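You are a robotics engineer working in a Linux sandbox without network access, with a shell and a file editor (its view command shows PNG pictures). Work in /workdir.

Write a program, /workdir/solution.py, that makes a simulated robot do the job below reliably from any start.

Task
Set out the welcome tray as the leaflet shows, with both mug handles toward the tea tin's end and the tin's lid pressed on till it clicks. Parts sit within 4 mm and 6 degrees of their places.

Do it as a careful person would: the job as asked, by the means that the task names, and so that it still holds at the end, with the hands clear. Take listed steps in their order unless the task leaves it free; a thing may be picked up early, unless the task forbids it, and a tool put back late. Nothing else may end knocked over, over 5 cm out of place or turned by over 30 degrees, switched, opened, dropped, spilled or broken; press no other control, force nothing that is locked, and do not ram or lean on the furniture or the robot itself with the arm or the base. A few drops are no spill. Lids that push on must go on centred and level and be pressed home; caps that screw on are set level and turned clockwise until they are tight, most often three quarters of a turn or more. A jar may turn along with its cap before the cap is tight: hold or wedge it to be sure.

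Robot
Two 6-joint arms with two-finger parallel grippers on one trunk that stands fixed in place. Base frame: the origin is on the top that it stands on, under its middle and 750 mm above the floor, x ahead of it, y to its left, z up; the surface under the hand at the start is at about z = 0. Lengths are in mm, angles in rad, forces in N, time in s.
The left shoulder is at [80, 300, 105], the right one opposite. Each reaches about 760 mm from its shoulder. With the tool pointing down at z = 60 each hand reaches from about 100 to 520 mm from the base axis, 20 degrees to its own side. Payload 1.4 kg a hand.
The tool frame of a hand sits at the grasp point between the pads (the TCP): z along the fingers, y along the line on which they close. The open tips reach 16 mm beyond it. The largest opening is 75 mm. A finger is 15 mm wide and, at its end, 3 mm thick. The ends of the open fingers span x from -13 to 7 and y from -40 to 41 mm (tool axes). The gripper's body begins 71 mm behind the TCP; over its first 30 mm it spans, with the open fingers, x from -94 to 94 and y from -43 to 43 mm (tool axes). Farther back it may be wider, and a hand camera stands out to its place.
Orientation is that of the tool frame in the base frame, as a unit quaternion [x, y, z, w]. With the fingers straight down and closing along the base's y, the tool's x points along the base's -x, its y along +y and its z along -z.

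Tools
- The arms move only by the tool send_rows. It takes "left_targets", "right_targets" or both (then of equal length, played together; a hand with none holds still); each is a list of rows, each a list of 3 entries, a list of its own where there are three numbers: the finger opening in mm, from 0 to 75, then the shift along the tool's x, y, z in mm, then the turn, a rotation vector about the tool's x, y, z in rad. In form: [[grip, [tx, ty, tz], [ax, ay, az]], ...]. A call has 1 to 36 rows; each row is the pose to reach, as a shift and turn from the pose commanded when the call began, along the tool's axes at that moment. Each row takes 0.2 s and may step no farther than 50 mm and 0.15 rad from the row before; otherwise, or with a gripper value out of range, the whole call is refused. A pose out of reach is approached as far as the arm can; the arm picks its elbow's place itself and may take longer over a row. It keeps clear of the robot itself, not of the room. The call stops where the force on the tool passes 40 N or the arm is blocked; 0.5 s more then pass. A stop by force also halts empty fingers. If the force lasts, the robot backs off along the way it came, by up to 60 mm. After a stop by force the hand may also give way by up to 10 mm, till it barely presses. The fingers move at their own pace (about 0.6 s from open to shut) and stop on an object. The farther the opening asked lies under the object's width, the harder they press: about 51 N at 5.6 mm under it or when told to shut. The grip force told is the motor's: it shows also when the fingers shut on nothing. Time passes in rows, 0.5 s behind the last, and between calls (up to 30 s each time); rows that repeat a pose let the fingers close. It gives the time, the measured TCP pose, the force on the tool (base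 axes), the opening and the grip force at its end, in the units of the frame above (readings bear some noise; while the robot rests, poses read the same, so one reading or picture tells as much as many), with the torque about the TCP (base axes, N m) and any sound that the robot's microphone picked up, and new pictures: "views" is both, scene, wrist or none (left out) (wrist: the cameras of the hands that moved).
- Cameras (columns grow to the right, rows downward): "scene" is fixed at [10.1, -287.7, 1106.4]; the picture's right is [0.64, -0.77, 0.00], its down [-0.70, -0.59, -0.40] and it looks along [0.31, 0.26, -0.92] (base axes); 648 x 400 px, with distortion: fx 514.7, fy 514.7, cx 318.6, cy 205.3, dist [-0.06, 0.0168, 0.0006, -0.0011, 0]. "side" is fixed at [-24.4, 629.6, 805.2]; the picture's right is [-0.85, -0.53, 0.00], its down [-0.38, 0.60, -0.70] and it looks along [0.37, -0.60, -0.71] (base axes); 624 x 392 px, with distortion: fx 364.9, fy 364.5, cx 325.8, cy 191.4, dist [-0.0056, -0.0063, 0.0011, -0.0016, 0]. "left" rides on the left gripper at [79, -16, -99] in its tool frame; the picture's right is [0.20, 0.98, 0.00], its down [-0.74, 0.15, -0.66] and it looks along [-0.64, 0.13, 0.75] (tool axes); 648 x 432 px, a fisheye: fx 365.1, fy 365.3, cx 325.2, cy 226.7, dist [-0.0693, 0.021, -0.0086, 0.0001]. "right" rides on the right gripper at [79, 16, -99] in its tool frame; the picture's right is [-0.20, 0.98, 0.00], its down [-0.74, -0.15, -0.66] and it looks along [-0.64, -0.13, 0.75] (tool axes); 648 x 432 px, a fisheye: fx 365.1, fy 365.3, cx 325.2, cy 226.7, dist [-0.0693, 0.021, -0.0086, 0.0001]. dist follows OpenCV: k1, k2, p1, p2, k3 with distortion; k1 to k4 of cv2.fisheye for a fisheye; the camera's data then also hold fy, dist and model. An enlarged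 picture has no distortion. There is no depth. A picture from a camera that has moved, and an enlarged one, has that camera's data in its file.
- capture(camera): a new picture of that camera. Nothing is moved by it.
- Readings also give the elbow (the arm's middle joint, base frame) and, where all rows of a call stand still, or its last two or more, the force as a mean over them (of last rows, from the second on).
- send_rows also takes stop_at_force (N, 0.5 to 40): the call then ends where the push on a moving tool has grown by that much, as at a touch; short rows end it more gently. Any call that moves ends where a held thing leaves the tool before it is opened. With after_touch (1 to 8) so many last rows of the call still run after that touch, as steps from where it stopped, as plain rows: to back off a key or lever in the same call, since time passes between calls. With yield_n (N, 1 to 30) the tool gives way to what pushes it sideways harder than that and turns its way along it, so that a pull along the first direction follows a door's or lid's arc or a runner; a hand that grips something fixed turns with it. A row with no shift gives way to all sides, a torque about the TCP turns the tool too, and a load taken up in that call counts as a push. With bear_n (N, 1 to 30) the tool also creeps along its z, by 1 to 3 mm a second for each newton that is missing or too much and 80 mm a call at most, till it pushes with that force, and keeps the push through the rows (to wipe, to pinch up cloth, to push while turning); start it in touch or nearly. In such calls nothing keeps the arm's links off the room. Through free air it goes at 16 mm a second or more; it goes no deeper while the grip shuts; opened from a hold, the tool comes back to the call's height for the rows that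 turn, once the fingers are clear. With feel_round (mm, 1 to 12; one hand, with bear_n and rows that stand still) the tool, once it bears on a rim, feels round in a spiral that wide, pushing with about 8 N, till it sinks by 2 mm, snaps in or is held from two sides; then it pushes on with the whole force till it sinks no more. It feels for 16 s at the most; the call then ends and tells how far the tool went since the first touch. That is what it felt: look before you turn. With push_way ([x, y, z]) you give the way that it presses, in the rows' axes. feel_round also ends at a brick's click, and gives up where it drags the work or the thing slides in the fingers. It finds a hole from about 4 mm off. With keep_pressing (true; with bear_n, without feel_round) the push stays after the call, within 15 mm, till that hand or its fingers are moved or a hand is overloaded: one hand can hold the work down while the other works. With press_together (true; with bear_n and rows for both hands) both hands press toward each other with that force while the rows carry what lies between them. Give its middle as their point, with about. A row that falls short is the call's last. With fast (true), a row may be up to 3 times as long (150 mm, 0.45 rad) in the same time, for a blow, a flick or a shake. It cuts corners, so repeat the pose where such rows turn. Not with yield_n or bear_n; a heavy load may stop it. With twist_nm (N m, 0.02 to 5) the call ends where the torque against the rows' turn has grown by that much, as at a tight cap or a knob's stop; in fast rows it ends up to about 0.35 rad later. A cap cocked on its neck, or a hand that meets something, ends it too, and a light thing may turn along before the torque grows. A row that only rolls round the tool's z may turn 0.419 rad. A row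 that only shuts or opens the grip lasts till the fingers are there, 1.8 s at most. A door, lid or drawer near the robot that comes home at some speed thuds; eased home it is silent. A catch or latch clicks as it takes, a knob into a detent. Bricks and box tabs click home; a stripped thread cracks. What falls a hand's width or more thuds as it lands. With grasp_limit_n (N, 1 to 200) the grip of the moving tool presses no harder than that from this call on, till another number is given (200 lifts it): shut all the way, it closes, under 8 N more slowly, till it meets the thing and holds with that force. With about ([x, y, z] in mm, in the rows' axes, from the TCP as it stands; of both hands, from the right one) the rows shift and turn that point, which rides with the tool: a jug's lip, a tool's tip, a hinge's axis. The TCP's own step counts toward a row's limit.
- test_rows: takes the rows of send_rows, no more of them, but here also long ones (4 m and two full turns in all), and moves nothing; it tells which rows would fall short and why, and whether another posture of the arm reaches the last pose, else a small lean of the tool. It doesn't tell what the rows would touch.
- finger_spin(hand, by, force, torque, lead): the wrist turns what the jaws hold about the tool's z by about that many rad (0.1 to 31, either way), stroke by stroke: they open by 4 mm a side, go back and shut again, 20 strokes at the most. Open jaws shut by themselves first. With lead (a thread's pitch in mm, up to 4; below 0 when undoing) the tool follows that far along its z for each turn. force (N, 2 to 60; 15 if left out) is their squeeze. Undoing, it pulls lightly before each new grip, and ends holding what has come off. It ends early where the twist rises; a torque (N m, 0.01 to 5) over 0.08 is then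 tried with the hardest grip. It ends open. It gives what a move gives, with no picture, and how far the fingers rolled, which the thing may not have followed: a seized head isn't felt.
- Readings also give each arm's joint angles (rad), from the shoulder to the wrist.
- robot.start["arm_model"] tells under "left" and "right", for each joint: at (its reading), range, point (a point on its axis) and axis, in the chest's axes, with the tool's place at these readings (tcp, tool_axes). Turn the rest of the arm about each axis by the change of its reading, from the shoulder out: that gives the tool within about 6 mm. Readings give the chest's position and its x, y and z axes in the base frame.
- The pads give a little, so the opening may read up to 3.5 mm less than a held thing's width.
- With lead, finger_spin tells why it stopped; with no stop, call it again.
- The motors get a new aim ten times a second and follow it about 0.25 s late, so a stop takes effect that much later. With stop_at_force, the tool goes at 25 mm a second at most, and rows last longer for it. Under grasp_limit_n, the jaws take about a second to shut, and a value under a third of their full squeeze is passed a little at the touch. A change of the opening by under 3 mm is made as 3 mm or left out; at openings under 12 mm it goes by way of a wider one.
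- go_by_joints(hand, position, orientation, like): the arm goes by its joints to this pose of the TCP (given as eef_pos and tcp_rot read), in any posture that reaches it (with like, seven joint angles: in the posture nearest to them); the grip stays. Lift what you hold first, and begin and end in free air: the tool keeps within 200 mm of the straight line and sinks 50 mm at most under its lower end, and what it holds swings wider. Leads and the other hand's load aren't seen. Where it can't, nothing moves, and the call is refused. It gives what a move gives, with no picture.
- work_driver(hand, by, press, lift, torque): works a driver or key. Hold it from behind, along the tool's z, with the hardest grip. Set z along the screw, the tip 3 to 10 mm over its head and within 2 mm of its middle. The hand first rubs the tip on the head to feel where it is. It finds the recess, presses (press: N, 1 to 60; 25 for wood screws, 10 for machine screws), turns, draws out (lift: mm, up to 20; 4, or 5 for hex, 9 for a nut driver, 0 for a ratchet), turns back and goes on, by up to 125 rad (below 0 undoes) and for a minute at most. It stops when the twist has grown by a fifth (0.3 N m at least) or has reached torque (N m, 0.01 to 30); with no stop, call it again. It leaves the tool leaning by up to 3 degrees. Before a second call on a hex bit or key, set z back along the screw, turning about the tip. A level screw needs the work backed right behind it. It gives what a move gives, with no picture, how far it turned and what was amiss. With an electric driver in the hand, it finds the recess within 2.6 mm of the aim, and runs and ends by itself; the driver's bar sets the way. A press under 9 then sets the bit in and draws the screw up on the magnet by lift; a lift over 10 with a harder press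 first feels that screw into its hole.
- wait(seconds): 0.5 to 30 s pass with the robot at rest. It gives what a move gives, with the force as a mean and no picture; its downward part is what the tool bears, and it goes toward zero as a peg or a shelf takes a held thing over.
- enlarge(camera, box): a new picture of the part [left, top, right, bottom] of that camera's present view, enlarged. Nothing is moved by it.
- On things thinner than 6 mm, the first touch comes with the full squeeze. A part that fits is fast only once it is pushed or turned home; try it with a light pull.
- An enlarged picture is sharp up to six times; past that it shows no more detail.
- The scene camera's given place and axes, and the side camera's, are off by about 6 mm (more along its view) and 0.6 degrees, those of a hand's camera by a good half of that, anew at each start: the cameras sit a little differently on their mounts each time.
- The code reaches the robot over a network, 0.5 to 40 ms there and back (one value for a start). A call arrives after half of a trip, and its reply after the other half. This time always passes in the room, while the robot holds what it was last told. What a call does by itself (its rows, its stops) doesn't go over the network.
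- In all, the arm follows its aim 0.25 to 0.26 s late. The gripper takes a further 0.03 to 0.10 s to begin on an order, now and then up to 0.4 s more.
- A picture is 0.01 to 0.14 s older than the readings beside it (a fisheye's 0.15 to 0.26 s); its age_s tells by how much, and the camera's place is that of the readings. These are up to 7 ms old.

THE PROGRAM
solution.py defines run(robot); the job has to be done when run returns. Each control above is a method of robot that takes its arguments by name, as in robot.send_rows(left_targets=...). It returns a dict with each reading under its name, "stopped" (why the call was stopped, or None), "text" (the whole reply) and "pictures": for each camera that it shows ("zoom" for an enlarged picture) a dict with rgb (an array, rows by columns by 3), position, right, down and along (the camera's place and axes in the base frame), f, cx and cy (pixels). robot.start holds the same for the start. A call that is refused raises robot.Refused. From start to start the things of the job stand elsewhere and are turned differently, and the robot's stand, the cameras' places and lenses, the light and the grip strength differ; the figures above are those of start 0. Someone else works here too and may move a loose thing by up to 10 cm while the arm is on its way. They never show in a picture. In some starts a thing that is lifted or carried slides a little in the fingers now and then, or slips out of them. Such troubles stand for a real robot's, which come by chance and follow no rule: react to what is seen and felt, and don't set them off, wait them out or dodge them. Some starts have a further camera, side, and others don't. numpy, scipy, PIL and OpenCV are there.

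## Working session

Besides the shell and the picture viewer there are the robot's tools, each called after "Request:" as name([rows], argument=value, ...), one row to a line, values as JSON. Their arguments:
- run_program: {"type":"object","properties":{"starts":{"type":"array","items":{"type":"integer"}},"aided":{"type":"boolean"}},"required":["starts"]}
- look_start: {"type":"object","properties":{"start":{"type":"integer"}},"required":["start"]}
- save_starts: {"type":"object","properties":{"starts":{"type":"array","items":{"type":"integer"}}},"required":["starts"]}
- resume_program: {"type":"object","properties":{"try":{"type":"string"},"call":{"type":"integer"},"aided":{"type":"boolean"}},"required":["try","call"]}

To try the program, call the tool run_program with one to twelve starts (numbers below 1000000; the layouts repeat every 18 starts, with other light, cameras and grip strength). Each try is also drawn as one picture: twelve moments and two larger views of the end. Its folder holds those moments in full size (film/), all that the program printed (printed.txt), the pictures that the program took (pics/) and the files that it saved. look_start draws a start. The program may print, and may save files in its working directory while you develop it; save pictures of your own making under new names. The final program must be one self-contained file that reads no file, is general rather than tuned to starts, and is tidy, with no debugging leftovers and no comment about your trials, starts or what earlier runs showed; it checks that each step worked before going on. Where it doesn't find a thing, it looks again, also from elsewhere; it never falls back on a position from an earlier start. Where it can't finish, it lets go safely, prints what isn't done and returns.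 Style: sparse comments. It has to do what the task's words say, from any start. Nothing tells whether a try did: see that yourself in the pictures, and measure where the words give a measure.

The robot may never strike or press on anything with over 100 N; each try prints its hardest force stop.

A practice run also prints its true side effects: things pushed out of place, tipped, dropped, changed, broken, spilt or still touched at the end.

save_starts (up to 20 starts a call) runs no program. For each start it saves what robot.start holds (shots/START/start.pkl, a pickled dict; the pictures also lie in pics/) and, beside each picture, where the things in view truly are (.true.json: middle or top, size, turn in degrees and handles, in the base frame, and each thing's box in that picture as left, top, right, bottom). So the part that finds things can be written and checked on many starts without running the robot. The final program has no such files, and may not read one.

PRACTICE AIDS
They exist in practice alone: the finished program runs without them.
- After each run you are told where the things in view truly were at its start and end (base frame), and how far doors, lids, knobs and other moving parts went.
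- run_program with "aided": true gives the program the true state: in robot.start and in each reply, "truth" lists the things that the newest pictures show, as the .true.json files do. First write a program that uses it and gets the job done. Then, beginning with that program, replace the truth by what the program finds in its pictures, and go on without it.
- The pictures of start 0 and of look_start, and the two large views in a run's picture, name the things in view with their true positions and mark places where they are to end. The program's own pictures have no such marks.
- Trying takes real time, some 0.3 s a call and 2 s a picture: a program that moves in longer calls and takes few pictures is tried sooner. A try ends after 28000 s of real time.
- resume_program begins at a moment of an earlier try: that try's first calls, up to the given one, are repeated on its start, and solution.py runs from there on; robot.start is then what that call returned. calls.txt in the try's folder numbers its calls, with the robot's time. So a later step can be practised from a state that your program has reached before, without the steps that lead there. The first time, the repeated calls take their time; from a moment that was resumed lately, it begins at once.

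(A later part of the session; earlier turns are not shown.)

```bash
cd /workdir && cat src/c_sight.py
```

```text
# ---------------------------------------------------------------- estimation

class Filter:
    """An iterated Kalman filter. Functions of the state take a batch of states."""

    def __init__(self):
        self.x, self.P = np.zeros(0), np.zeros((0, 0))

    def add(self, sigmas):
        span = slice(len(self.x), len(self.x) + len(sigmas))
        self.x, self.P = np.pad(self.x, (0, len(sigmas))), np.pad(self.P, (0, len(sigmas)))
        self.loosen(span, sigmas)
        return span

    def loosen(self, span, sigmas, keep=1.0):
        self.x[span] *= keep
        self.P[span] *= keep
        self.P[:, span] *= keep
        self.P[span, span] += np.diag(np.square(sigmas))

    def linearise(self, f, x):
        values = f(np.vstack([x, x + 1e-4 * np.eye(len(x))]))
        return values[0], (values[1:] - values[0]).T / 1e-4

    def update(self, f, noise):
        """Takes in that f(state) is zero but for noise of this covariance."""
        x = self.x
        for _ in range(2):
            value, J = self.linearise(f, x)
            gain = np.linalg.solve(J @ self.P @ J.T + noise, J @ self.P).T
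            x = self.x + gain @ (J @ (x - self.x) - value)
        P = self.P - gain @ J @ self.P
        self.x, self.P = x, (P + P.T) / 2


def doubt(mm, degrees):
    return np.r_[np.ones(3) * mm, np.ones(3) * degrees * DEG]


class Thing:
    """Anything with an estimated pose. It rides on its parent: a hand, or the thing it sits in."""

    def __init__(self, kalman, kind, shape=None):
        self.kalman, self.kind, self.shape = kalman, kind, shape
        self.span, self.anchor, self.parent, self.known = kalman.add(np.zeros(6)), np.eye(4), None, False

    def pose(self, x=None):
        x = self.kalman.x if x is None else x
        T = self.anchor @ screw(x[..., self.span])
        return T if self.parent is None else self.parent.pose(x) @ T

    def put(self, pose, sigmas, parent=None):
        self.parent, self.known = parent, True
        self.anchor = pose if parent is None else inverse(parent.pose()) @ pose
        self.loosen(sigmas, 0)

    def loosen(self, sigmas, keep=1.0):
        spin = not (self.shape and self.shape.symmetric)
        self.kalman.loosen(self.span, sigmas * [1, 1, 1, 1, 1, spin], keep)

    def shake(self, about, sigmas):
        """Allows for shifts along and turns round the axes of the pose about."""
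        T = inverse(self.pose()) @ about
        R = T[:3, :3]
        A = np.block([[R, np.cross(T[:3, 3], R.T).T], [0 * R, R]]) * sigmas
        A[5] *= not self.shape.symmetric
        self.kalman.P[self.span, self.span] += A @ A.T

    def middle(self):
        return apply(self.pose(), self.shape.middle)

    def rides_on(self, other):
        return self is other or (isinstance(self.parent, Thing) and self.parent.rides_on(other)) \
            or self.parent is other


# ---------------------------------------------------------------- pictures

COLOURS = {'red': (0, 17, .36, 1), 'wood': (18, 22, .2, 1), 'pine': (38, 12, .2, .7), 'green': (135, 36, .25, 1),
           'teal': (182, 20, .36, 1), 'grey': (0, 999, -1, .27)}     # hue, its leeway, least and most saturation


def picture_pose(picture):
    u, _, v = np.linalg.svd(np.column_stack([picture['right'], picture['down'], picture['along']]))
    return frame(u @ v, picture['position'])


def lookup(image, pixels):
    flat = pixels.reshape(-1, 2).astype(np.float32)
    padded = np.pad(flat, ((0, -len(flat) % 1024), (0, 0))).reshape(-1, 1024, 2)
    values = cv2.remap(image, padded, None, cv2.INTER_LINEAR).reshape(padded.size // 2, -1)
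    return values[:len(flat)].reshape(pixels.shape[:-1] + image.shape[2:])


class Lens:
    def __init__(self, picture):
        self.f = np.array([picture['f'], picture.get('fy', picture['f'])], float)
        self.c = np.array([picture['cx'], picture['cy']], float)
        self.fisheye = picture.get('model') == 'fisheye'
        self.k = np.array(picture.get('dist', np.zeros(5)), float)
        self.size = np.array(picture['rgb'].shape[1::-1])

    def project(self, points):
        x, y, z, k = points[..., 0], points[..., 1], points[..., 2], self.k
        if self.fisheye:
            r = np.hypot(x, y) + 1e-9
            t = np.arctan2(r, z)
            s = np.minimum(t * t, 1.6)
            g = t * (1 + s * (k[0] + s * (k[1] + s * (k[2] + s * k[3])))) / r
            u, v = x * g, y * g
        else:
            x, y = x / np.maximum(z, 1e-3), y / np.maximum(z, 1e-3)
            s = np.minimum(x * x + y * y, 2)
            g = 1 + s * (k[0] + s * (k[1] + s * k[4]))
            u, v = x * g + 2 * k[2] * x * y + k[3] * (s + 2 * x * x), y * g + k[2] * (s + 2 * y * y) + 2 * k[3] * x * y
        return np.stack([u, v], -1) * self.f + self.c

    def rays(self, pixels):
        K = np.array([[self.f[0], 0, self.c[0]], [0, self.f[1], self.c[1]], [0, 0, 1]])
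        undistort = cv2.fisheye.undistortPoints if self.fisheye else cv2.undistortPoints
        return unit(np.c_[undistort(pixels[:, None].astype(float), K, self.k)[:, 0], np.ones(len(pixels))])

    def shows(self, pixels, border=4):
        return ((pixels > border) & (pixels < self.size - 1 - border)).all(-1)


class View(Lens):
    """A picture, with the camera that took it and the postures of the arms at that time."""

    def __init__(self, picture, camera, postures):
        super().__init__(picture)
        self.camera, self.postures, self.frozen = camera, postures, None
        self.rgb = np.ascontiguousarray(picture['rgb'], np.uint8)
        lab = cv2.GaussianBlur(cv2.cvtColor(self.rgb / np.float32(255), cv2.COLOR_RGB2Lab), (0, 0), 0.7)
        self.slopes = [(cv2.Scharr(lab, -1, *way) * 8).astype(np.int16) for way in ((1, 0), (0, 1))]
        self.maps = {}

    def pose(self, x=None):
        return self.camera.pose(x) if self.frozen is None else self.frozen

    def gradient(self, pixels=None):
        return [(s if pixels is None else lookup(s, pixels)) / np.float32(256) for s in self.slopes]

    def grain(self, blur, pixels):
        """The direction of the edges as cosine and sine of its double angle, blurred by so many pixels."""
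        level = int(round(2 * np.log2(np.clip(blur, 0.7, 60))))
        sigma, step = 2 ** (level / 2), 2 ** max(level // 2, 0)
        if 'grain' not in self.maps:
            gx, gy = self.gradient()
            xx, yy, xy = (np.einsum('ijk,ijk->ij', *pair) for pair in ((gx, gx), (gy, gy), (gx, gy)))
            self.maps['grain'] = (1e4 * np.dstack([xx - yy, 2 * xy]) / (xx + yy + 4)[..., None]).astype(np.int16)
        if level not in self.maps:
            self.maps[level] = cv2.GaussianBlur(self.maps['grain'], (0, 0), sigma)[::step, ::step].copy()
        return lookup(self.maps[level], pixels / step) / 1e4

    def colour(self, name, pixels):
        if name not in self.maps:
            hue, leeway_, least, most = COLOURS[name]
            h, s, _ = cv2.split(cv2.cvtColor(cv2.GaussianBlur(self.rgb / np.float32(255), (0, 0), 1), cv2.COLOR_RGB2HSV))
            inside = np.minimum((leeway_ - np.abs((h - hue + 180) % 360 - 180)) / 8,
                                np.minimum(s - least, most + 0.05 - s) / 0.1)
            self.maps[name] = (np.clip(inside + 0.5, 0, 1) * 255).astype(np.uint8)
        return lookup(self.maps[name], pixels) / 255

    def robot_hides(self, points):
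        eye = self.pose()[:3, 3]
        return np.any([arm.hides(points, eye, *posture) for arm, posture in self.postures.items()], 0)

    def free(self, pixels):
        """Which pixels are in the picture and not covered by the robot."""
        if 'free' not in self.maps:
            cells = np.ceil(self.size / 6).astype(int)
            far = apply(self.pose(), 3000 * self.rays(6 * grid(range(cells[0]), range(cells[1])) + 2.5))
            self.maps['free'] = (~self.robot_hides(far)).reshape(cells).T.astype(np.float32)
        return lookup(self.maps['free'], (pixels - 2.5) / 6) > 0.7


def alignment(grain, tangents):
    x, y = tangents[..., 0], tangents[..., 1]
    return -(grain[..., 0] * (x * x - y * y) + grain[..., 1] * 2 * x * y) / (x * x + y * y + 1e-9)


class Sight:
    """The visible edges of one thing in one view. Its errors are a screw in the thing's own frame."""

    def __init__(self, view, thing, others):
        self.view, self.thing, self.camera = view, thing, view.pose()
        self.others = [(o.shape, inverse(o.pose())) for o in others if o is not thing]
        self.expected = inverse(self.camera) @ thing.pose()
        self.sample(np.zeros(6))

    def sample(self, error):
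        T = self.expected @ screw(error)
        rows = self.thing.shape.edges(inverse(T)[:3, 3])
        rows = rows[self.view.shows(self.view.project(apply(T, rows[:, :3])))]
        if len(rows) and self.thing.shape is not OPEN_JAWS:
            points, eye = apply(self.camera @ T, rows[:, :3]), self.camera[:3, 3]
            hidden = self.view.robot_hides(points)
            for shape, back in self.others:
                local, source = apply(back, points), apply(back, eye)
                if norm(np.cross(shape.middle - local, unit(source - local)), axis=1).min() < shape.reach:
                    hidden |= shape.hides(local, source)
            rows = rows[~hidden]
        self.rows = rows
        self.lay(error)

    def lay(self, error):
        T, points = self.expected @ screw(error), self.rows[:, :3]
        pixels = self.view.project(apply(T, points + 0.05 * np.eye(4, 3, -1)[:, None]))
        slopes = (pixels[1:] - pixels[0]).transpose(1, 2, 0) / 0.05
        self.pixels, self.tangents = pixels[0], np.einsum('nij,nj->ni', slopes, self.rows[:, 3:6])
        self.normals = unit(self.tangents[:, ::-1] * [-1, 1])
        self.weights = self.rows[:, 6] * np.minimum(norm(self.tangents, axis=1) / 4, 1)
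        self.motion = np.concatenate([slopes, np.cross(points[:, None], slopes)], 2)
        self.across = np.einsum('ni,nij->nj', self.normals, self.motion)

    def match(self, sigma):
        """For each edge point the offset to the nearest like edge in the picture, and how good that is."""
        d = np.arange(-np.ceil(2.5 * sigma) - 1, np.ceil(2.5 * sigma) + 1.1, 0.5)
        pixels = self.pixels[:, None] + self.normals[:, None] * d[:, None]
        (gx, gy), (nx, ny) = self.view.gradient(pixels), self.normals.T[..., None, None]
        a, b = ((gx * nx + gy * ny) ** 2).sum(-1), ((gx * ny - gy * nx) ** 2).sum(-1)
        g = np.sqrt(a)
        good = np.clip((a - 4 * b) / (a + b + 1), 0, 1) * np.sqrt(np.minimum(g / 4, 1))
        good *= np.exp(-0.5 * (d / sigma) ** 2)
        good[:, 1:-1] *= (g[:, 1:-1] >= g[:, :-2]) & (g[:, 1:-1] > g[:, 2:])
        i, j = np.arange(len(g)), good[:, 1:-1].argmax(1) + 1
        bow = np.minimum(g[i, j - 1] - 2 * g[i, j] + g[i, j + 1], -1e-6)
        return d[j] + np.clip(0.25 * (g[i, j - 1] - g[i, j + 1]) / bow, -0.5, 0.5), good[i, j]

    def gap(self, x):
        return unscrew(inverse(self.expected) @ inverse(self.view.pose(x)) @ self.thing.pose(x))

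    def noise(self):
        """What the shape's own inexactness leaves open, most along the line of sight."""
        sight = inverse(self.expected)[:3, 3] - self.thing.shape.middle
        noise = np.diag(np.square(doubt(0.25, 15 / self.thing.shape.reach)))
        noise[:3, :3] += np.outer(sight, sight) * (0.3 / self.thing.shape.reach) ** 2
        return noise if self.view.frozen is None else noise + np.diag(np.square(doubt(1.2, 0.3)))


class Fit:
    """Fits a thing to its edges in some views, within what the filter thinks possible."""

    def __init__(self, thing, views, others):
        self.kalman, self.quality, self.support = thing.kalman, 0.0, 0.0
        self.sights = [s for s in (Sight(v, thing, others) for v in views) if s.weights.sum() > 12]
        if not self.sights:
            return
        self.spans = [slice(6 * k, 6 * k + 6) for k in range(len(self.sights))]
        J = self.kalman.linearise(self.gaps, self.kalman.x)[1]
        self.noise = block_diag(*[s.noise() for s in self.sights])
        self.prior = J @ self.kalman.P @ J.T + self.noise
        self.stiffness = np.linalg.inv(self.prior)
        _, self.quality, self.support, self.error, self.H, self.g = max(
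            (self.refine(e) for e in self.guesses()), key=lambda result: result[0])

    def gaps(self, x):
        return np.concatenate([s.gap(x) for s in self.sights], -1)

    def guesses(self):
        """A random search from coarse to fine where the thing may be more than a few pixels off."""
        metric = block_diag(*[s.across.T @ s.across / len(s.across) for s in self.sights]) / len(self.sights)
        spread = np.sqrt(np.trace(metric @ self.prior))
        best = np.zeros((1, len(metric)))
        if spread < 2.5:
            return best
        picks = [rng.choice(len(s.weights), 40 + 160 // len(self.sights), p=s.weights / s.weights.sum())
                 for s in self.sights]
        blur, cover, count = max(spread / 6, 2), self.prior * 1.5, 2500
        while blur > 0.9:
            errors = best[rng.integers(len(best), size=count)]
            errors = np.vstack([best, errors + rng.normal(size=errors.shape) @ np.linalg.cholesky(cover).T])
            score = -0.002 / blur * ((errors @ self.stiffness) * errors).sum(1)
            for s, span, k in zip(self.sights, self.spans, picks):
                pixels = s.pixels[k] + (errors[:, span] @ s.motion[k].reshape(-1, 6).T).reshape(len(errors), -1, 2)
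                score += alignment(s.view.grain(blur, pixels), s.tangents[k]).mean(1) / len(self.sights)
            best = errors[np.argsort(-score)[:30]]
            cover, count = np.linalg.inv(self.stiffness * 4 + metric * 4 / blur ** 2), 900
            blur *= 0.65
        chosen = [best[0]]
        for e in [np.zeros(len(metric)), *best]:
            if len(chosen) < 3 and all((e - c) @ metric @ (e - c) > 4 for c in chosen):
                chosen.append(e)
        return chosen

    def refine(self, error):
        for step, sigma in enumerate((2.5, 2, 1.5, 1.2, 1, 1)):
            H, g, found, total = np.zeros_like(self.prior), np.zeros(len(error)), 0, 0
            for s, span in zip(self.sights, self.spans):
                s.sample(error[span]) if step in (0, 3) and error.any() else s.lay(error[span])
                if len(s.rows):
                    offset, good = s.match(sigma)
                    w = s.weights * good / (0.5 + 0.5 * sigma ** 2)
                    H[span, span] = s.across.T @ (s.across * w[:, None])
                    g[span] = s.across.T @ (w * offset) + H[span, span] @ error[span]
                    found, total = found + s.weights @ good, total + s.weights.sum()
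            error = np.linalg.solve(H + self.stiffness, g)
        quality = found / (total + 5)
        return quality - 0.002 * error @ self.stiffness @ error / len(self.sights), quality, total, error, H, g

    def commit(self):
        strengths, axes = np.linalg.eigh(self.H)
        keep = strengths > 1e-4
        L = np.sqrt(strengths[keep])[:, None] * axes[:, keep].T
        seen = axes[:, keep].T @ self.g / np.sqrt(strengths[keep])
        self.kalman.update(lambda x: self.gaps(x) @ L.T - seen, np.eye(len(L)) + L @ self.noise @ L.T)


def rate(shape, poses, views, blur=None):
    """How well each pose fits the colours, or with a blur (mm) the edges, over all views that show it."""
    if len(poses) > 2000:
        return np.concatenate([rate(shape, part, views, blur) for part in np.array_split(poses, len(poses) // 1000)])
    total, count = np.zeros(len(poses)), np.full(len(poses), 0.3)
    for view in views:
        camera = view.pose()
        middles = apply(inverse(camera) @ poses, shape.middle)
        inside = np.nonzero(view.shows(view.project(middles), -60))[0]
        if not len(inside):
            continue
        facing, kinds = shape.sketch(poses[inside], camera[:3, 3])
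        T = inverse(camera) @ facing
        if blur is None:
            pixels = [view.project(apply(T, points)) for _, points in shape.paint]
            values = np.hstack([view.colour(name, p) for (name, _), p in zip(shape.paint, pixels)])
            pixels = np.hstack(pixels)
        else:
            rows = shape.sketches[kinds]
            pixels = view.project(apply(T, rows[..., :3]))
            tangents = view.project(apply(T, rows[..., :3] + unit(rows[..., 3:]))) - pixels
            width = blur * view.f[0] / np.median(norm(middles[inside], axis=1))
            values = alignment(view.grain(width, pixels), tangents) * np.sqrt(max(width, 1))
        free = view.free(pixels)
        total[inside] += (values * free).mean(1)
        count[inside] += free.mean(1)
    return total / count


def search(shape, views, area, rests, taken=()):
    """Likely poses of a shape whose middle is within area (x and y from, x and y to), the best first."""
    step = 6 if shape.round else 14
    centred, found = shift(*-shape.middle), []
    spots = grid(np.arange(area[0], area[2], step), np.arange(area[1], area[3], step))
    for rest in rests:
        yaws = np.zeros(1) if shape.round and rest is UPRIGHT else np.arange(0, 360, 12 if shape.round else 6) * DEG
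        base = turn(Z, yaws) @ frame(rest[:3, :3], [0, 0, apply(rest, shape.middle)[2]]) @ centred
        sparse = spots if len(yaws) == 1 else spots[rng.random(len(spots)) < 0.5]
        at = shift(*sparse.T, 6 if shape.round else 0)
        at = at[rate(shape, at @ base[0], views) > 0.1]
        poses = (at[:, None] @ base).reshape(-1, 4, 4)
        for other in taken:
            poses = poses[other.shape.distance(apply(inverse(other.pose()) @ poses, shape.middle)) > shape.size.min() / 3 + 60 * (not shape.round)]
        paint = rate(shape, poses, views)
        order = np.argsort(-paint)[:8000]
        order = order[paint[order] > 0.3]
        if not len(order):
            continue
        poses = poses[order]
        poses = distinct(shape, poses[np.argsort(-paint[order] * rate(shape, poses, views, step * 0.45))[:1500]], 10)
        wobble = np.array([1, 1, 0.8, 2 / shape.reach, 2 / shape.reach, 0]) if shape.round else \
            np.array([1, 1, 0, 0, 0, 1 / shape.reach])
        for blur in step * np.array([0.45, 0.33, 0.25, 0.17]):
            d = rng.normal(size=(len(poses), 100, 6)) * wobble * blur * (np.arange(100) > 0)[:, None]
            middles = shift(*apply(poses, shape.middle).T)[:, None]
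            tries = (middles @ screw(d) @ inverse(middles) @ poses[:, None]).reshape(-1, 4, 4)
            score = (rate(shape, tries, views) * rate(shape, tries, views, blur)).reshape(len(poses), -1)
            poses = tries.reshape(len(poses), -1, 4, 4)[np.arange(len(poses)), score.argmax(1)]
        found += zip(score.max(1), poses)
    return distinct(shape, np.array([T for _, T in sorted(found, key=lambda f: -f[0])]).reshape(-1, 4, 4), 8, 10)


def distinct(shape, poses, count, apart=16):
    marks = apply(poses, shape.middle + np.diag(shape.size / 2)[2:] if shape.round else shape.middle + np.diag(shape.size / 4))
    marks = np.concatenate([marks, apply(poses, shape.middle)[:, None]], 1)
    chosen, left = [], np.ones(len(poses), bool)
    while left.any() and len(chosen) < count:
        chosen.append(left.argmax())
        left &= norm(marks - marks[chosen[-1]], axis=-1).max(1) > apart
    return poses[chosen]
```

```bash
cd /workdir && cat src/d_arm.py src/e_cell.py
```

```text
# ---------------------------------------------------------------- the arms

STIFFNESS = np.array([80, 80, 80, 10, 10, 10.0])                   # N m per rad
FRICTION = np.array([2, 4, 4, 2.5, 3, 3.5]) / 1000                  # rad by which a joint stops short
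SLACK = doubt(0.8, 0.2)
GRAVITY = np.array([0, 0, -1.0])


class Arm:
    """An arm whose true pose follows from its readings, joint offsets, sag, stand and a drifting slack."""

    def __init__(self, name, kalman, start):
        self.name, self.side, self.kalman = name, 1 if name == 'left' else -1, kalman
        self.offsets = kalman.add(np.array([1, 1, 1, 2.5, 2, 2]) * DEG)
        self.give = kalman.add(np.array([0, 0.1, 0.15, 0.6, 0.6, 0.3]) * DEG)
        self.stand, self.slack = kalman.add([6, 6, 4]), kalman.add(SLACK)
        self.held, self.hold, self.weight, self.views = None, None, 0.0, []
        self.read(start)
        self.aim, self.target, self.grip = self.q, self.q, 75
        self.lead, self.way, self.force, self.spot = np.zeros(6), np.zeros(6), np.zeros(3), np.array([0, 0, 10.0])
        self.exit = None
        self.lens, self.camera, self.jaws = Lens(start['pictures'][name]), Thing(kalman, name), Thing(kalman, 'jaws', OPEN_JAWS)
        mount = inverse(links(self.side, self.q)[-1]) @ picture_pose(start['pictures'][name])
        self.camera.put(self.pose() @ mount, doubt(3.5, 0.3), self)
        self.jaws.put(self.pose(), doubt(0, 0), self)
        stick = np.linspace([-5, mount[1, 3], -108], mount[:3, 3] + [3, 0, -4], 6)
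        self.balls = np.vstack([np.c_[stick, [9, 9, 9, 9, 9, 19]], [(-44, 0, -120, 34), (-44, 0, -166, 42)]])

    def read(self, reply):
        rotation = Rotation.from_quat(reply[self.name + '_tcp_rot']).as_matrix()
        self.q = joints(self.side, frame(rotation, reply[self.name + '_eef_pos']))
        self.width = reply[self.name + '_width']

    def holds(self):
        return abs(self.width - self.hold.width + 1) < 6

    def frames(self, q, x=None):
        x = self.kalman.x if x is None else x
        F = links(self.side, q)
        sag = torques(F, apply(F[6], np.array([-44, 0, -110.0])), 7 * GRAVITY) \
            + torques(F, F[6][..., :3, 3], self.weight * GRAVITY) \
            + torques(F, F[3][..., :3, 3], 11 * GRAVITY)
        stand = shift(*np.moveaxis(x[..., self.stand], -1, 0))
        F = [stand @ T for T in links(self.side, q + x[..., self.offsets] + x[..., self.give] * sag)]
        return F[:6] + [F[6] @ screw(x[..., self.slack])]

    def pose(self, x=None):
        return self.frames(self.q, x)[6]

    def solve(self, T):
        """The joint readings at which the tool truly is at T."""
        q = target = joints(self.side, T)
        for _ in range(2):
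            q = q + target - joints(self.side, self.frames(q)[6])
        return np.where(leeway(target)[..., None] > -0.1, q, target)

    def spheres(self, F):
        """Centres and radii of balls that cover the arm up to the palm."""
        bones = [(F[1], [(0, 0, z, 45) for z in (0, 65, 130, 195, 264)]),
                 (F[2], [(-60, 0, z, 40) for z in (20, 75, 130, 185, 245)]), (F[3], [(0, 0, 40, 40)]), (F[6], self.balls)]
        bones = [(T, np.array(rows, float)) for T, rows in bones]
        return np.concatenate([apply(T, b[:, :3]) for T, b in bones], -2), np.concatenate([b[:, 3] for _, b in bones])

    def bulk(self, q, opening):
        """Balls and points that cover the whole arm and its fingers."""
        F = self.frames(q)
        centres, radii = self.spheres(F)
        finger = FINGER_SKIN + [0, opening / 2, 0]
        hand = np.vstack([PALM_BALLS[:, :3], finger, finger * [1, -1, 1]])
        return np.concatenate([centres, apply(F[6], hand)], -2), np.r_[radii, PALM_BALLS[:, 3], np.zeros(2 * len(finger))]

    def hides(self, points, eye, q, opening):
        F = self.frames(q)
        lengths = norm(eye - points, axis=1)
        rays = (eye - points) / lengths[:, None]
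        centres, radii = self.spheres(F)
        outside = norm(centres - eye, axis=1) > radii + 15
        to = centres[outside] - points[:, None]
        along = np.clip((to * rays[:, None]).sum(-1), 0, lengths[:, None])
        hidden = (norm(to - along[..., None] * rays[:, None], axis=-1) < radii[outside]).any(1)
        points, rays = apply(inverse(F[6]), points), rays @ F[6][:3, :3]
        hidden |= hull_hides(PALM, points, rays, lengths, 2)
        for flip, planes in itertools.product(([1, 1, 1], [1, -1, 1]), FINGER_HULLS):
            hidden |= hull_hides(planes, points * flip - [0, opening / 2, 0], rays * flip, lengths, 1.5)
        return hidden

    def moved(self, by):
        """Pictures taken so far keep their place, and the slack is partly new."""
        keep = np.exp(-by / 0.4)
        self.kalman.loosen(self.slack, SLACK * np.sqrt(1.06 - keep ** 2), keep)

    def freeze(self):
        for view in self.views:
            view.frozen = view.pose()
        self.views = []

    def halt(self, aim):
        self.aim, self.target, self.force, self.way = aim, self.q, -GRAVITY * self.weight, np.zeros(6)

    def correct(self, goal):
        """A joint that has gone too far gets friction's share the other way; one that is short gets more lead."""
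        wanted, short = goal - self.q, self.target - self.q
        back = (wanted * self.way < 0) & (np.abs(wanted) > 0.001)
        self.lead = np.clip(self.lead + np.where(back, 0.5, 0.9) * short, -0.08, 0.08)
        self.way = np.where(back, 0.6 * np.sign(wanted), self.way)

    def rows(self, path, forces):
        """Rows that take the readings along path, against friction, while the tool's spot exerts these forces."""
        rows, back, last = [], inverse(links(self.side, self.aim)[6]), self.target
        for q, force in zip(path, forces):
            self.way = np.clip(self.way + (q - last) / 0.0015, -1, 1)
            F = links(self.side, q)
            self.aim = q + self.lead + FRICTION * self.way + torques(F, apply(F[6], self.spot), force) / STIFFNESS
            d = unscrew(back @ links(self.side, self.aim)[6])
            rows.append([float(self.grip), d[:3].tolist(), d[3:].tolist()])
            last = q
        self.target, self.force = last, forces[-1]
        return rows


# ---------------------------------------------------------------- moving and looking

TABLE = (90, -600, 600, 600)
MAST = Shape(solids=[drum(50, 0, 700, 50, 0)], lines=outline(1, 1, 0))
FAR = 60.0
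MARGIN = 20.0
LOW_FLOOR, HIGH_FLOOR = 25, 185          # how low an arm may travel after the survey, and before
ROAM = 100                               # how far someone may have moved a thing


def between(a, b, side, mm, rad):
    """Joint readings from a to b, in steps of at most so many mm and rad at the tool."""
    T = links(side, np.linspace(a, b, 6))[6]
    d = unscrew(inverse(T[:-1]) @ T[1:])
    count = max(norm(d[:, :3], axis=1).max() * 5 / mm, norm(d[:, 3:], axis=1).max() * 5 / rad, np.abs(b - a).max() / rad)
    return np.linspace(a, b, int(count) + 2)[1:]


class Cell:
    """The robot and what it knows of the table."""

    def __init__(self, robot):
        self.robot, self.kalman = robot, Filter()
        self.arms = [Arm(name, self.kalman, robot.start) for name in ('left', 'right')]
        self.scene = Thing(self.kalman, 'scene')
        self.scene.put(picture_pose(robot.start['pictures']['scene']), doubt(5, 0.5))
        self.scene_lens = Lens(robot.start['pictures']['scene'])
        self.things, self.fresh, self.clicks, self.floor = [], set(), 0, HIGH_FLOOR

    def new(self, kind):
        self.things.append(Thing(self.kalman, kind, SHAPES[kind]))
        return self.things[-1]

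    def known(self):
        return [t for t in self.things if t.known]

    def loose(self):
        return [t for t in self.things if t.shape.round and t.parent is None]

    def other(self, arm):
        return self.arms[arm is self.arms[0]]

    # -- moving

    def hear(self, reply):
        for arm in self.arms:
            arm.read(reply)
        self.clicks += any(word in str(reply.get('heard')) for word in ('snap', 'click'))
        return reply

    def drive(self, arm, path, force=None):
        """Moves through the joint readings in path, while the force that the tool exerts goes over to force."""
        force = arm.force if force is None else force
        path = np.vstack([path] + [path[-1]] * max(int(norm(force - arm.force) / 2) + 1 - len(path), 0))
        forces = np.linspace(arm.force, force, len(path) + 1)[1:]
        path, forces, before = np.vstack([path, path[-1]]), np.vstack([forces, force]), arm.q
        arm.freeze()
        for k in range(0, len(path), 36):
            aim, rows = arm.aim, arm.rows(path[k:k + 36], forces[k:k + 36])
            try:
                stopped = self.hear(self.robot.send_rows(**{arm.name + '_targets': rows}))['stopped']
                aim = arm.q
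            except self.robot.Refused as refusal:
                stopped = str(refusal)
            if stopped:
                arm.halt(aim)
                break
        arm.moved(np.abs(arm.q - before).max())
        if stopped:
            raise Trouble(stopped)

    def glide(self, arm, goal, step=10, force=None):
        """A straight move of the tool to a pose."""
        start = arm.frames(arm.target)[6]
        d = unscrew(inverse(start) @ goal)
        count = int(max(norm(d[:3]) / step, norm(d[3:]) / 0.05)) + 1
        path = arm.solve(start @ screw(np.linspace(0, d, count + 1)[1:]))
        if leeway(path).min() < min(0, leeway(arm.target)) - 0.02:
            raise Trouble(f'out of the {arm.name} arm\'s reach')
        self.drive(arm, path, force)

    def settle(self, arm, goal, within=0.8):
        """Takes out what friction and load leave between the readings and a pose in free air."""
        for k in range(6):
            d = unscrew(inverse(goal) @ arm.pose())
            d[:3] += np.cross(d[3:], arm.spot if arm.held is None else arm.held.anchor[:3, 3])
            off = norm(goal[:3, :3] @ d[:3] * [1, 1, 0.6])
            if max(off, norm(d[3:]) / DEG) < within * (1 + k / 6):
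                break
            if k and off > 8:
                arm.lead *= 0
                raise Trouble(f'something is in the way of the {arm.name} hand')
            arm.correct(arm.solve(goal))
            self.glide(arm, goal)
        note('settle', k, round(off, 1), round(norm(d[3:]) / DEG, 1))

    def set_grip(self, arm, opening):
        arm.grip = opening
        self.drive(arm, np.tile(arm.target, (3, 1)))

    def bulk(self, arm, q, opening=None, carried=None):
        points, radii = arm.bulk(q, arm.width if opening is None else opening)
        if carried is None and arm.held is not None:
            carried = arm.frames(q)[6] @ inverse(arm.pose()) @ arm.held.pose(), arm.held.shape
        if carried is not None:
            skin = apply(carried[0], carried[1].skin)
            skin = np.broadcast_to(skin, points.shape[:-2] + skin.shape[-2:])
            points, radii = np.concatenate([points, skin], -2), np.r_[radii, np.zeros(skin.shape[-2])]
        return points, radii

    def gaps(self, arm, bulk, skip=(), others=None):
        """For each posture the distances to the floor, the mast, the other arm and every thing."""
        points, radii = bulk
        columns = [(points[:, 4:, 2] - radii[4:]).min(1) - self.floor, (MAST.distance(points) - radii).min(1)]
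        centres, sizes = self.bulk(self.other(arm), self.other(arm).q) if others is None else others
        keep = np.unique(centres // 22, axis=0, return_index=True)[1] if len(centres) else []
        columns.append(np.full(len(points), FAR))
        for size in np.unique(sizes[keep]):
            d = cKDTree(centres[keep][sizes[keep] == size]).query(points, distance_upper_bound=170)[0]
            columns[-1] = np.minimum(columns[-1], (d - radii).min(1) - size - 20)
        for thing in self.known():
            if thing not in skip and not thing.rides_on(arm):
                local = apply(inverse(thing.pose()), points)
                near = (np.abs(local - thing.shape.middle) < thing.shape.size / 2 + FAR + 45).all(-1)
                d = np.full(near.shape, FAR)
                d[near] = thing.shape.distance(local[near]) - np.broadcast_to(radii, near.shape)[near]
                columns.append(d.min(1))
        return np.minimum(np.stack(columns, 1), FAR)

    def headroom(self, bulk):
        """For each posture the height over all places to which a part not seen just now may have been moved."""
        points, radii = bulk[0][:, 4:], bulk[1][4:]
        room = np.full(len(points), FAR)
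        for thing in set(self.loose()) - self.fresh:
            near = norm(points[..., :2] - thing.middle()[:2], axis=-1) < ROAM + thing.shape.size[0] / 2 + radii
            height = points[..., 2] - radii - apply(thing.pose(), thing.shape.skin)[:, 2].max()
            room = np.minimum(room, np.where(near, height + MARGIN - 6, FAR).min(1))
        return room

    def route(self, arm, goal):
        """Joint readings that lead to goal with room all round: two random trees grow till they meet."""
        ends, opening = np.array([arm.target, goal]), max(arm.width, arm.grip)
        end_poses = arm.frames(ends)[6]
        load = np.eye(4) if arm.held is None else inverse(arm.pose()) @ arm.held.pose()
        steepest = np.pi if arm.held is None else lean(end_poses @ load).max() + 0.45

        def room(q):
            bulk = self.bulk(arm, q, opening)
            return np.c_[self.headroom(bulk), self.gaps(arm, bulk)]

        def clear(q):
            T = arm.frames(q)[6]
            away = norm(T[:, None, :3, 3] - end_poses[:, :3, 3], axis=-1)[..., None]
            need = np.minimum(margins, (end_room - 1.5 + slopes * np.maximum(away - 15, 0)).min(1))
            return (room(q) > need).all(1) & (lean(T @ load) <= steepest) \
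                & (leeway(q) > min(0.03, *leeway(ends)) - 1e-6)

        def link(a, b):
            path = between(a, b, arm.side, 12, 0.07)
            return clear(path[len(path) // 8::max(len(path) // 4, 1)]).all() and clear(path).all()

        def shorten(path):
            path = np.vstack([np.linspace(a, b, 3, endpoint=False) for a, b in zip(path, path[1:])] + [path[-1]])
            kept = [0]
            while kept[-1] < len(path) - 1:
                later = range(len(path) - 1, kept[-1] + 1, -1)
                kept.append(next((k for k in later if link(path[kept[-1]], path[k])), kept[-1] + 1))
            return path[kept]

        trees, end_room = [[[end]] for end in ends], room(ends)
        for step in range(60):
            if step % 20 == 0:
                tried, margins = set(), np.full(end_room.shape[1], MARGIN if step < 40 else MARGIN / 2)
                slopes = np.r_[0.85, margins[1:] / 80]
                margins[0] -= 999 * (step > 0)
            tips = [np.array([branch[-1] for branch in tree]) for tree in trees]
            spans = norm(tips[0][:, None] - tips[1], axis=-1)
            pairs = [divmod(k, len(tips[1])) for k in np.argsort(spans, None)[:len(tried) + 6]]
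            for i, j in [pair for pair in pairs if pair not in tried][:6]:
                tried.add((i, j))
                if link(tips[0][i], tips[1][j]):
                    path = np.array(trees[0][i] + trees[1][j][::-1])
                    if step > 5: note('route', arm.name, step, end_room[:, 0])  #D
                    return path[1:] if len(path) == 2 else shorten(shorten(path)[::-1])[-2::-1]
            T = arm.frames(ends[0] + np.clip(rng.uniform(-0.4, 1.4, (200, 1)), 0, 1) * (ends[1] - ends[0]))[6]
            size = rng.uniform(0.1, 1, (200, 1))
            aims = arm.solve(shift(*((rng.normal(size=(200, 3)) * [80, 80, 60] + [-40, 0, 130]) * size).T)
                             @ T @ screw(rng.normal(size=(200, 6)) * size * [0, 0, 0, 0.25, 0.3, 0.3]))
            aims, mine = np.vstack([aims[leeway(aims) > 0.05][:20], tips[1 - step % 2][-4:]]), step % 2
            nearest = norm(aims[:, None] - tips[mine], axis=-1).argmin(1)
            way = aims - tips[mine][nearest]
            way /= np.maximum(np.abs(way).max(1, keepdims=True) / 0.45, 1)
            Q = tips[mine][nearest, None] + way[:, None] * np.linspace(0, 1, 15)[1:, None]
            for k, q, count in zip(nearest, Q, clear(Q.reshape(-1, 6)).reshape(len(Q), -1).cumprod(1).sum(1)):
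                if count > 2:
                    trees[mine].append(trees[mine][k] + [q[count - 1]])
        raise Trouble(f'no free way for the {arm.name} arm')

    def travel(self, arm, goal):
        mm, rad = (30, 0.11) if arm.held is None else (20, 0.08)
        path, last = [], arm.target
        for q in self.route(arm, goal):
            leg = between(last, q, arm.side, mm, rad)
            path += [last + (leg[0] - last) * 0.3, *leg[:-1], q - (leg[0] - last) * 0.3, q]
            last = q
        self.fresh.clear()
        arm.lead *= 0.5
        self.drive(arm, np.array(path))

    # -- looking

    def view(self, picture, camera):
        return View(picture, camera, {arm: (arm.q, arm.width) for arm in self.arms})

    def look(self, *arms):
        self.hear(self.robot.wait(seconds=0.5))
        views = []
        for arm in arms:
            views.append(self.view(self.robot.capture(camera=arm.name)['pictures'][arm.name], arm.camera))
            arm.views.append(views[-1])
        return views

    def overlook(self, area):
        """An enlarged picture of an area from the scene camera."""
        corners = apply(inverse(self.scene.pose()), box((*area[:2], 0), (*area[2:], 100)))
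        pixels = np.clip(self.scene_lens.project(corners), 0, self.scene_lens.size)
        low, high = pixels.min(0).astype(int), pixels.max(0).astype(int)
        if (high - low).min() < 30:
            return []
        return [self.view(self.robot.enlarge(camera='scene', box=[*low.tolist(), *high.tolist()])['pictures']['zoom'], self.scene)]

    def track(self, thing, views, least=0.36):
        """Updates a thing's pose. True if it was seen, False if it is not there, None if it is out of sight."""
        fit = Fit(thing, views, self.known())
        if fit.quality > least:
            fit.commit()
            return True
        return False if fit.support > 30 else None

    def viewpoint(self, arm, targets, distance, elevation, unlike=(), others=None, blocker=None):
        """Joint readings from which the hand's camera sees the target points, if possible from a new side."""
        n, centre = 10000, targets.mean(0)
        azimuth, height = rng.uniform(-np.pi, np.pi, n), rng.uniform(*elevation, n) * DEG
        C = shift(*centre) @ turn(Z, azimuth) @ turn(Y, np.pi / 2 + height) @ shift(z=-rng.uniform(*distance, n)) \
            @ turn(Z, np.pi / 2 + rng.normal(0, 0.6, n)) @ turn(X, -rng.uniform(0.1, 0.35, n)) @ turn(Y, rng.normal(0, 0.2, n))
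        mount = inverse(arm.pose()) @ arm.camera.pose()
        Q = np.vstack([arm.target, arm.solve(C @ inverse(mount))])
        Q = Q[(leeway(Q) > 0.08) & (np.abs(Q[:, 4]) < 0.8) & (np.abs(Q[:, 5]) < 1.6)][:500]
        if not len(Q):
            return []
        points, radii = self.bulk(arm, Q, 75)
        Q = Q[(self.gaps(arm, (points, radii), others=others).min(1) > MARGIN + 8)
              & (self.headroom((points, radii)) > MARGIN)
              & ((np.abs(points[..., :2]) + radii[:, None]).max(1) < [540, 600]).all(1)]
        if not len(Q):
            return []
        C = arm.frames(Q)[6] @ mount
        away = norm(C[:, :3, 3] - centre, axis=1)
        inside = arm.lens.shows(arm.lens.project(apply(inverse(C), targets)), 12)
        cost = 0.25 * np.abs(Q - arm.target).max(1) + np.abs(Q[:, 4:]) @ [0.4, 0.15] + away / 400 + np.maximum(distance[0] - away, 0) / 30 \
            + np.maximum(np.sin(elevation[0] * DEG) - (C[:, 2, 3] - centre[2]) / away, 0) * 10
        for eye in unlike:
            cost += 1.5 * np.maximum(unit(C[:, :3, 3] - centre) @ unit(eye - centre) - 0.6, 0) / 0.4
        best = []
        for k in np.argsort(cost - 4 * inside.mean(1))[:40]:
            eye = C[k, :3, 3]
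            seen = inside[k] & ~arm.hides(targets, eye, Q[k], arm.width)
            seen &= ~self.other(arm).hides(targets, eye, *(blocker or (self.other(arm).q, self.other(arm).width)))
            for thing in self.known():
                back = inverse(thing.pose())
                if thing.shape.round and thing.shape.distance(apply(back, centre)) > 10:
                    seen &= ~thing.shape.hides(apply(back, targets), apply(back, eye))
            best.append((cost[k] - 4 * seen.mean(), k))
        return [Q[k] for _, k in sorted(best)[:4]]

    def go_and_see(self, arm, *where, **how):
        for q in self.viewpoint(arm, *where, **how):
            if np.abs(q - arm.target).max() < 1e-6:
                return True
            try:
                self.travel(arm, q)
                return True
            except Trouble as trouble:
                print(trouble)
        return False

    def find(self, things, views, area, rests=None, hints=()):
        """Looks for these things of one kind in the views, and at the poses in hints, and takes the best fits."""
        shape = things[0].shape
        for thing in things:
            thing.known = False
        taken = [t for t in self.known() if t.shape.round == shape.round]
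        rated, probe = [], things[0]
        for k, pose in enumerate([*hints, *search(shape, views, area, rests or shape.rests, taken)]):
            pose = self.with_handle(probe, pose, views) if shape.tube is not None else pose
            probe.put(pose, self.first_doubt(probe, pose))
            fit = Fit(probe, views, self.known())
            if fit.quality > 0.3:
                fitted = pose @ screw(fit.error.reshape(-1, 6).mean(0))
                score = fit.quality * min(rate(shape, fitted[None], views)[0] / 0.55, 1)
                rated.append((score, pose, fitted, k < len(hints)))
        probe.known = False
        for thing in things:
            for score, pose, fitted, hinted in sorted(rated, key=lambda r: -r[0]):
                peers = [t for t in self.known() if (t.shape is shape if hinted else t.shape.round == shape.round)]
                core = apply(fitted, shape.middle + (shape.skin - shape.middle) * 0.7)
                core = np.vstack([core, (core + core.mean(0)) / 2])
                if score > 0.4 and all(t.shape.distance(apply(inverse(t.pose()), core)).min() > 1 for t in peers):
                    thing.put(pose, self.first_doubt(thing, pose))
                    thing.known = bool(self.track(thing, views))
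                    if thing.known:
                        note('found', thing.kind, round(score, 2), hinted, np.round([100 * r[0] for r in rated]))
                        self.rest(thing)
                        break
        return all(t.known for t in things)

    @staticmethod
    def first_doubt(thing, pose):
        if thing.shape.round:
            return doubt(4, min(250 / thing.shape.reach, 8))
        return np.array([8, 8, 0.3, 0.001, 0.001, 0.04]) if lean(pose) < 0.1 else doubt(10, 3)

    def with_handle(self, thing, pose, views):
        """The pose turned about its axis to where the handle shows."""
        poses, scores = pose @ turn(Z, np.arange(40) * 9 * DEG), []
        for T in poses:
            thing.put(T, doubt(0, 0))
            scores.append(0)
            for view in views:
                s = Sight(view, thing, ())
                part = s.rows[:, 0] > 36
                if part.any():
                    scores[-1] += s.weights[part] @ (s.match(2)[1][part] - 0.3)
        return poses[np.argmax(scores)]

    def rest(self, thing):
        """A thing that stands about level on the table, a board or the tray does so exactly."""
        T, level = thing.pose(), 0
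        for base in self.known():
            if base.kind in TOPS and (np.abs((inverse(base.pose()) @ T)[:2, 3]) < base.shape.size[:2] / 2).all():
                level = TOPS[base.kind]
        if thing.shape.round and thing.parent is None and lean(T) < 4 * DEG and abs(T[2, 3] - level) < 6:
            self.kalman.update(lambda x: thing.pose(x)[..., [0, 1, 2], [2, 2, 3]] - [0, 0, level], np.diag([1e-5, 1e-5, 1]))
```

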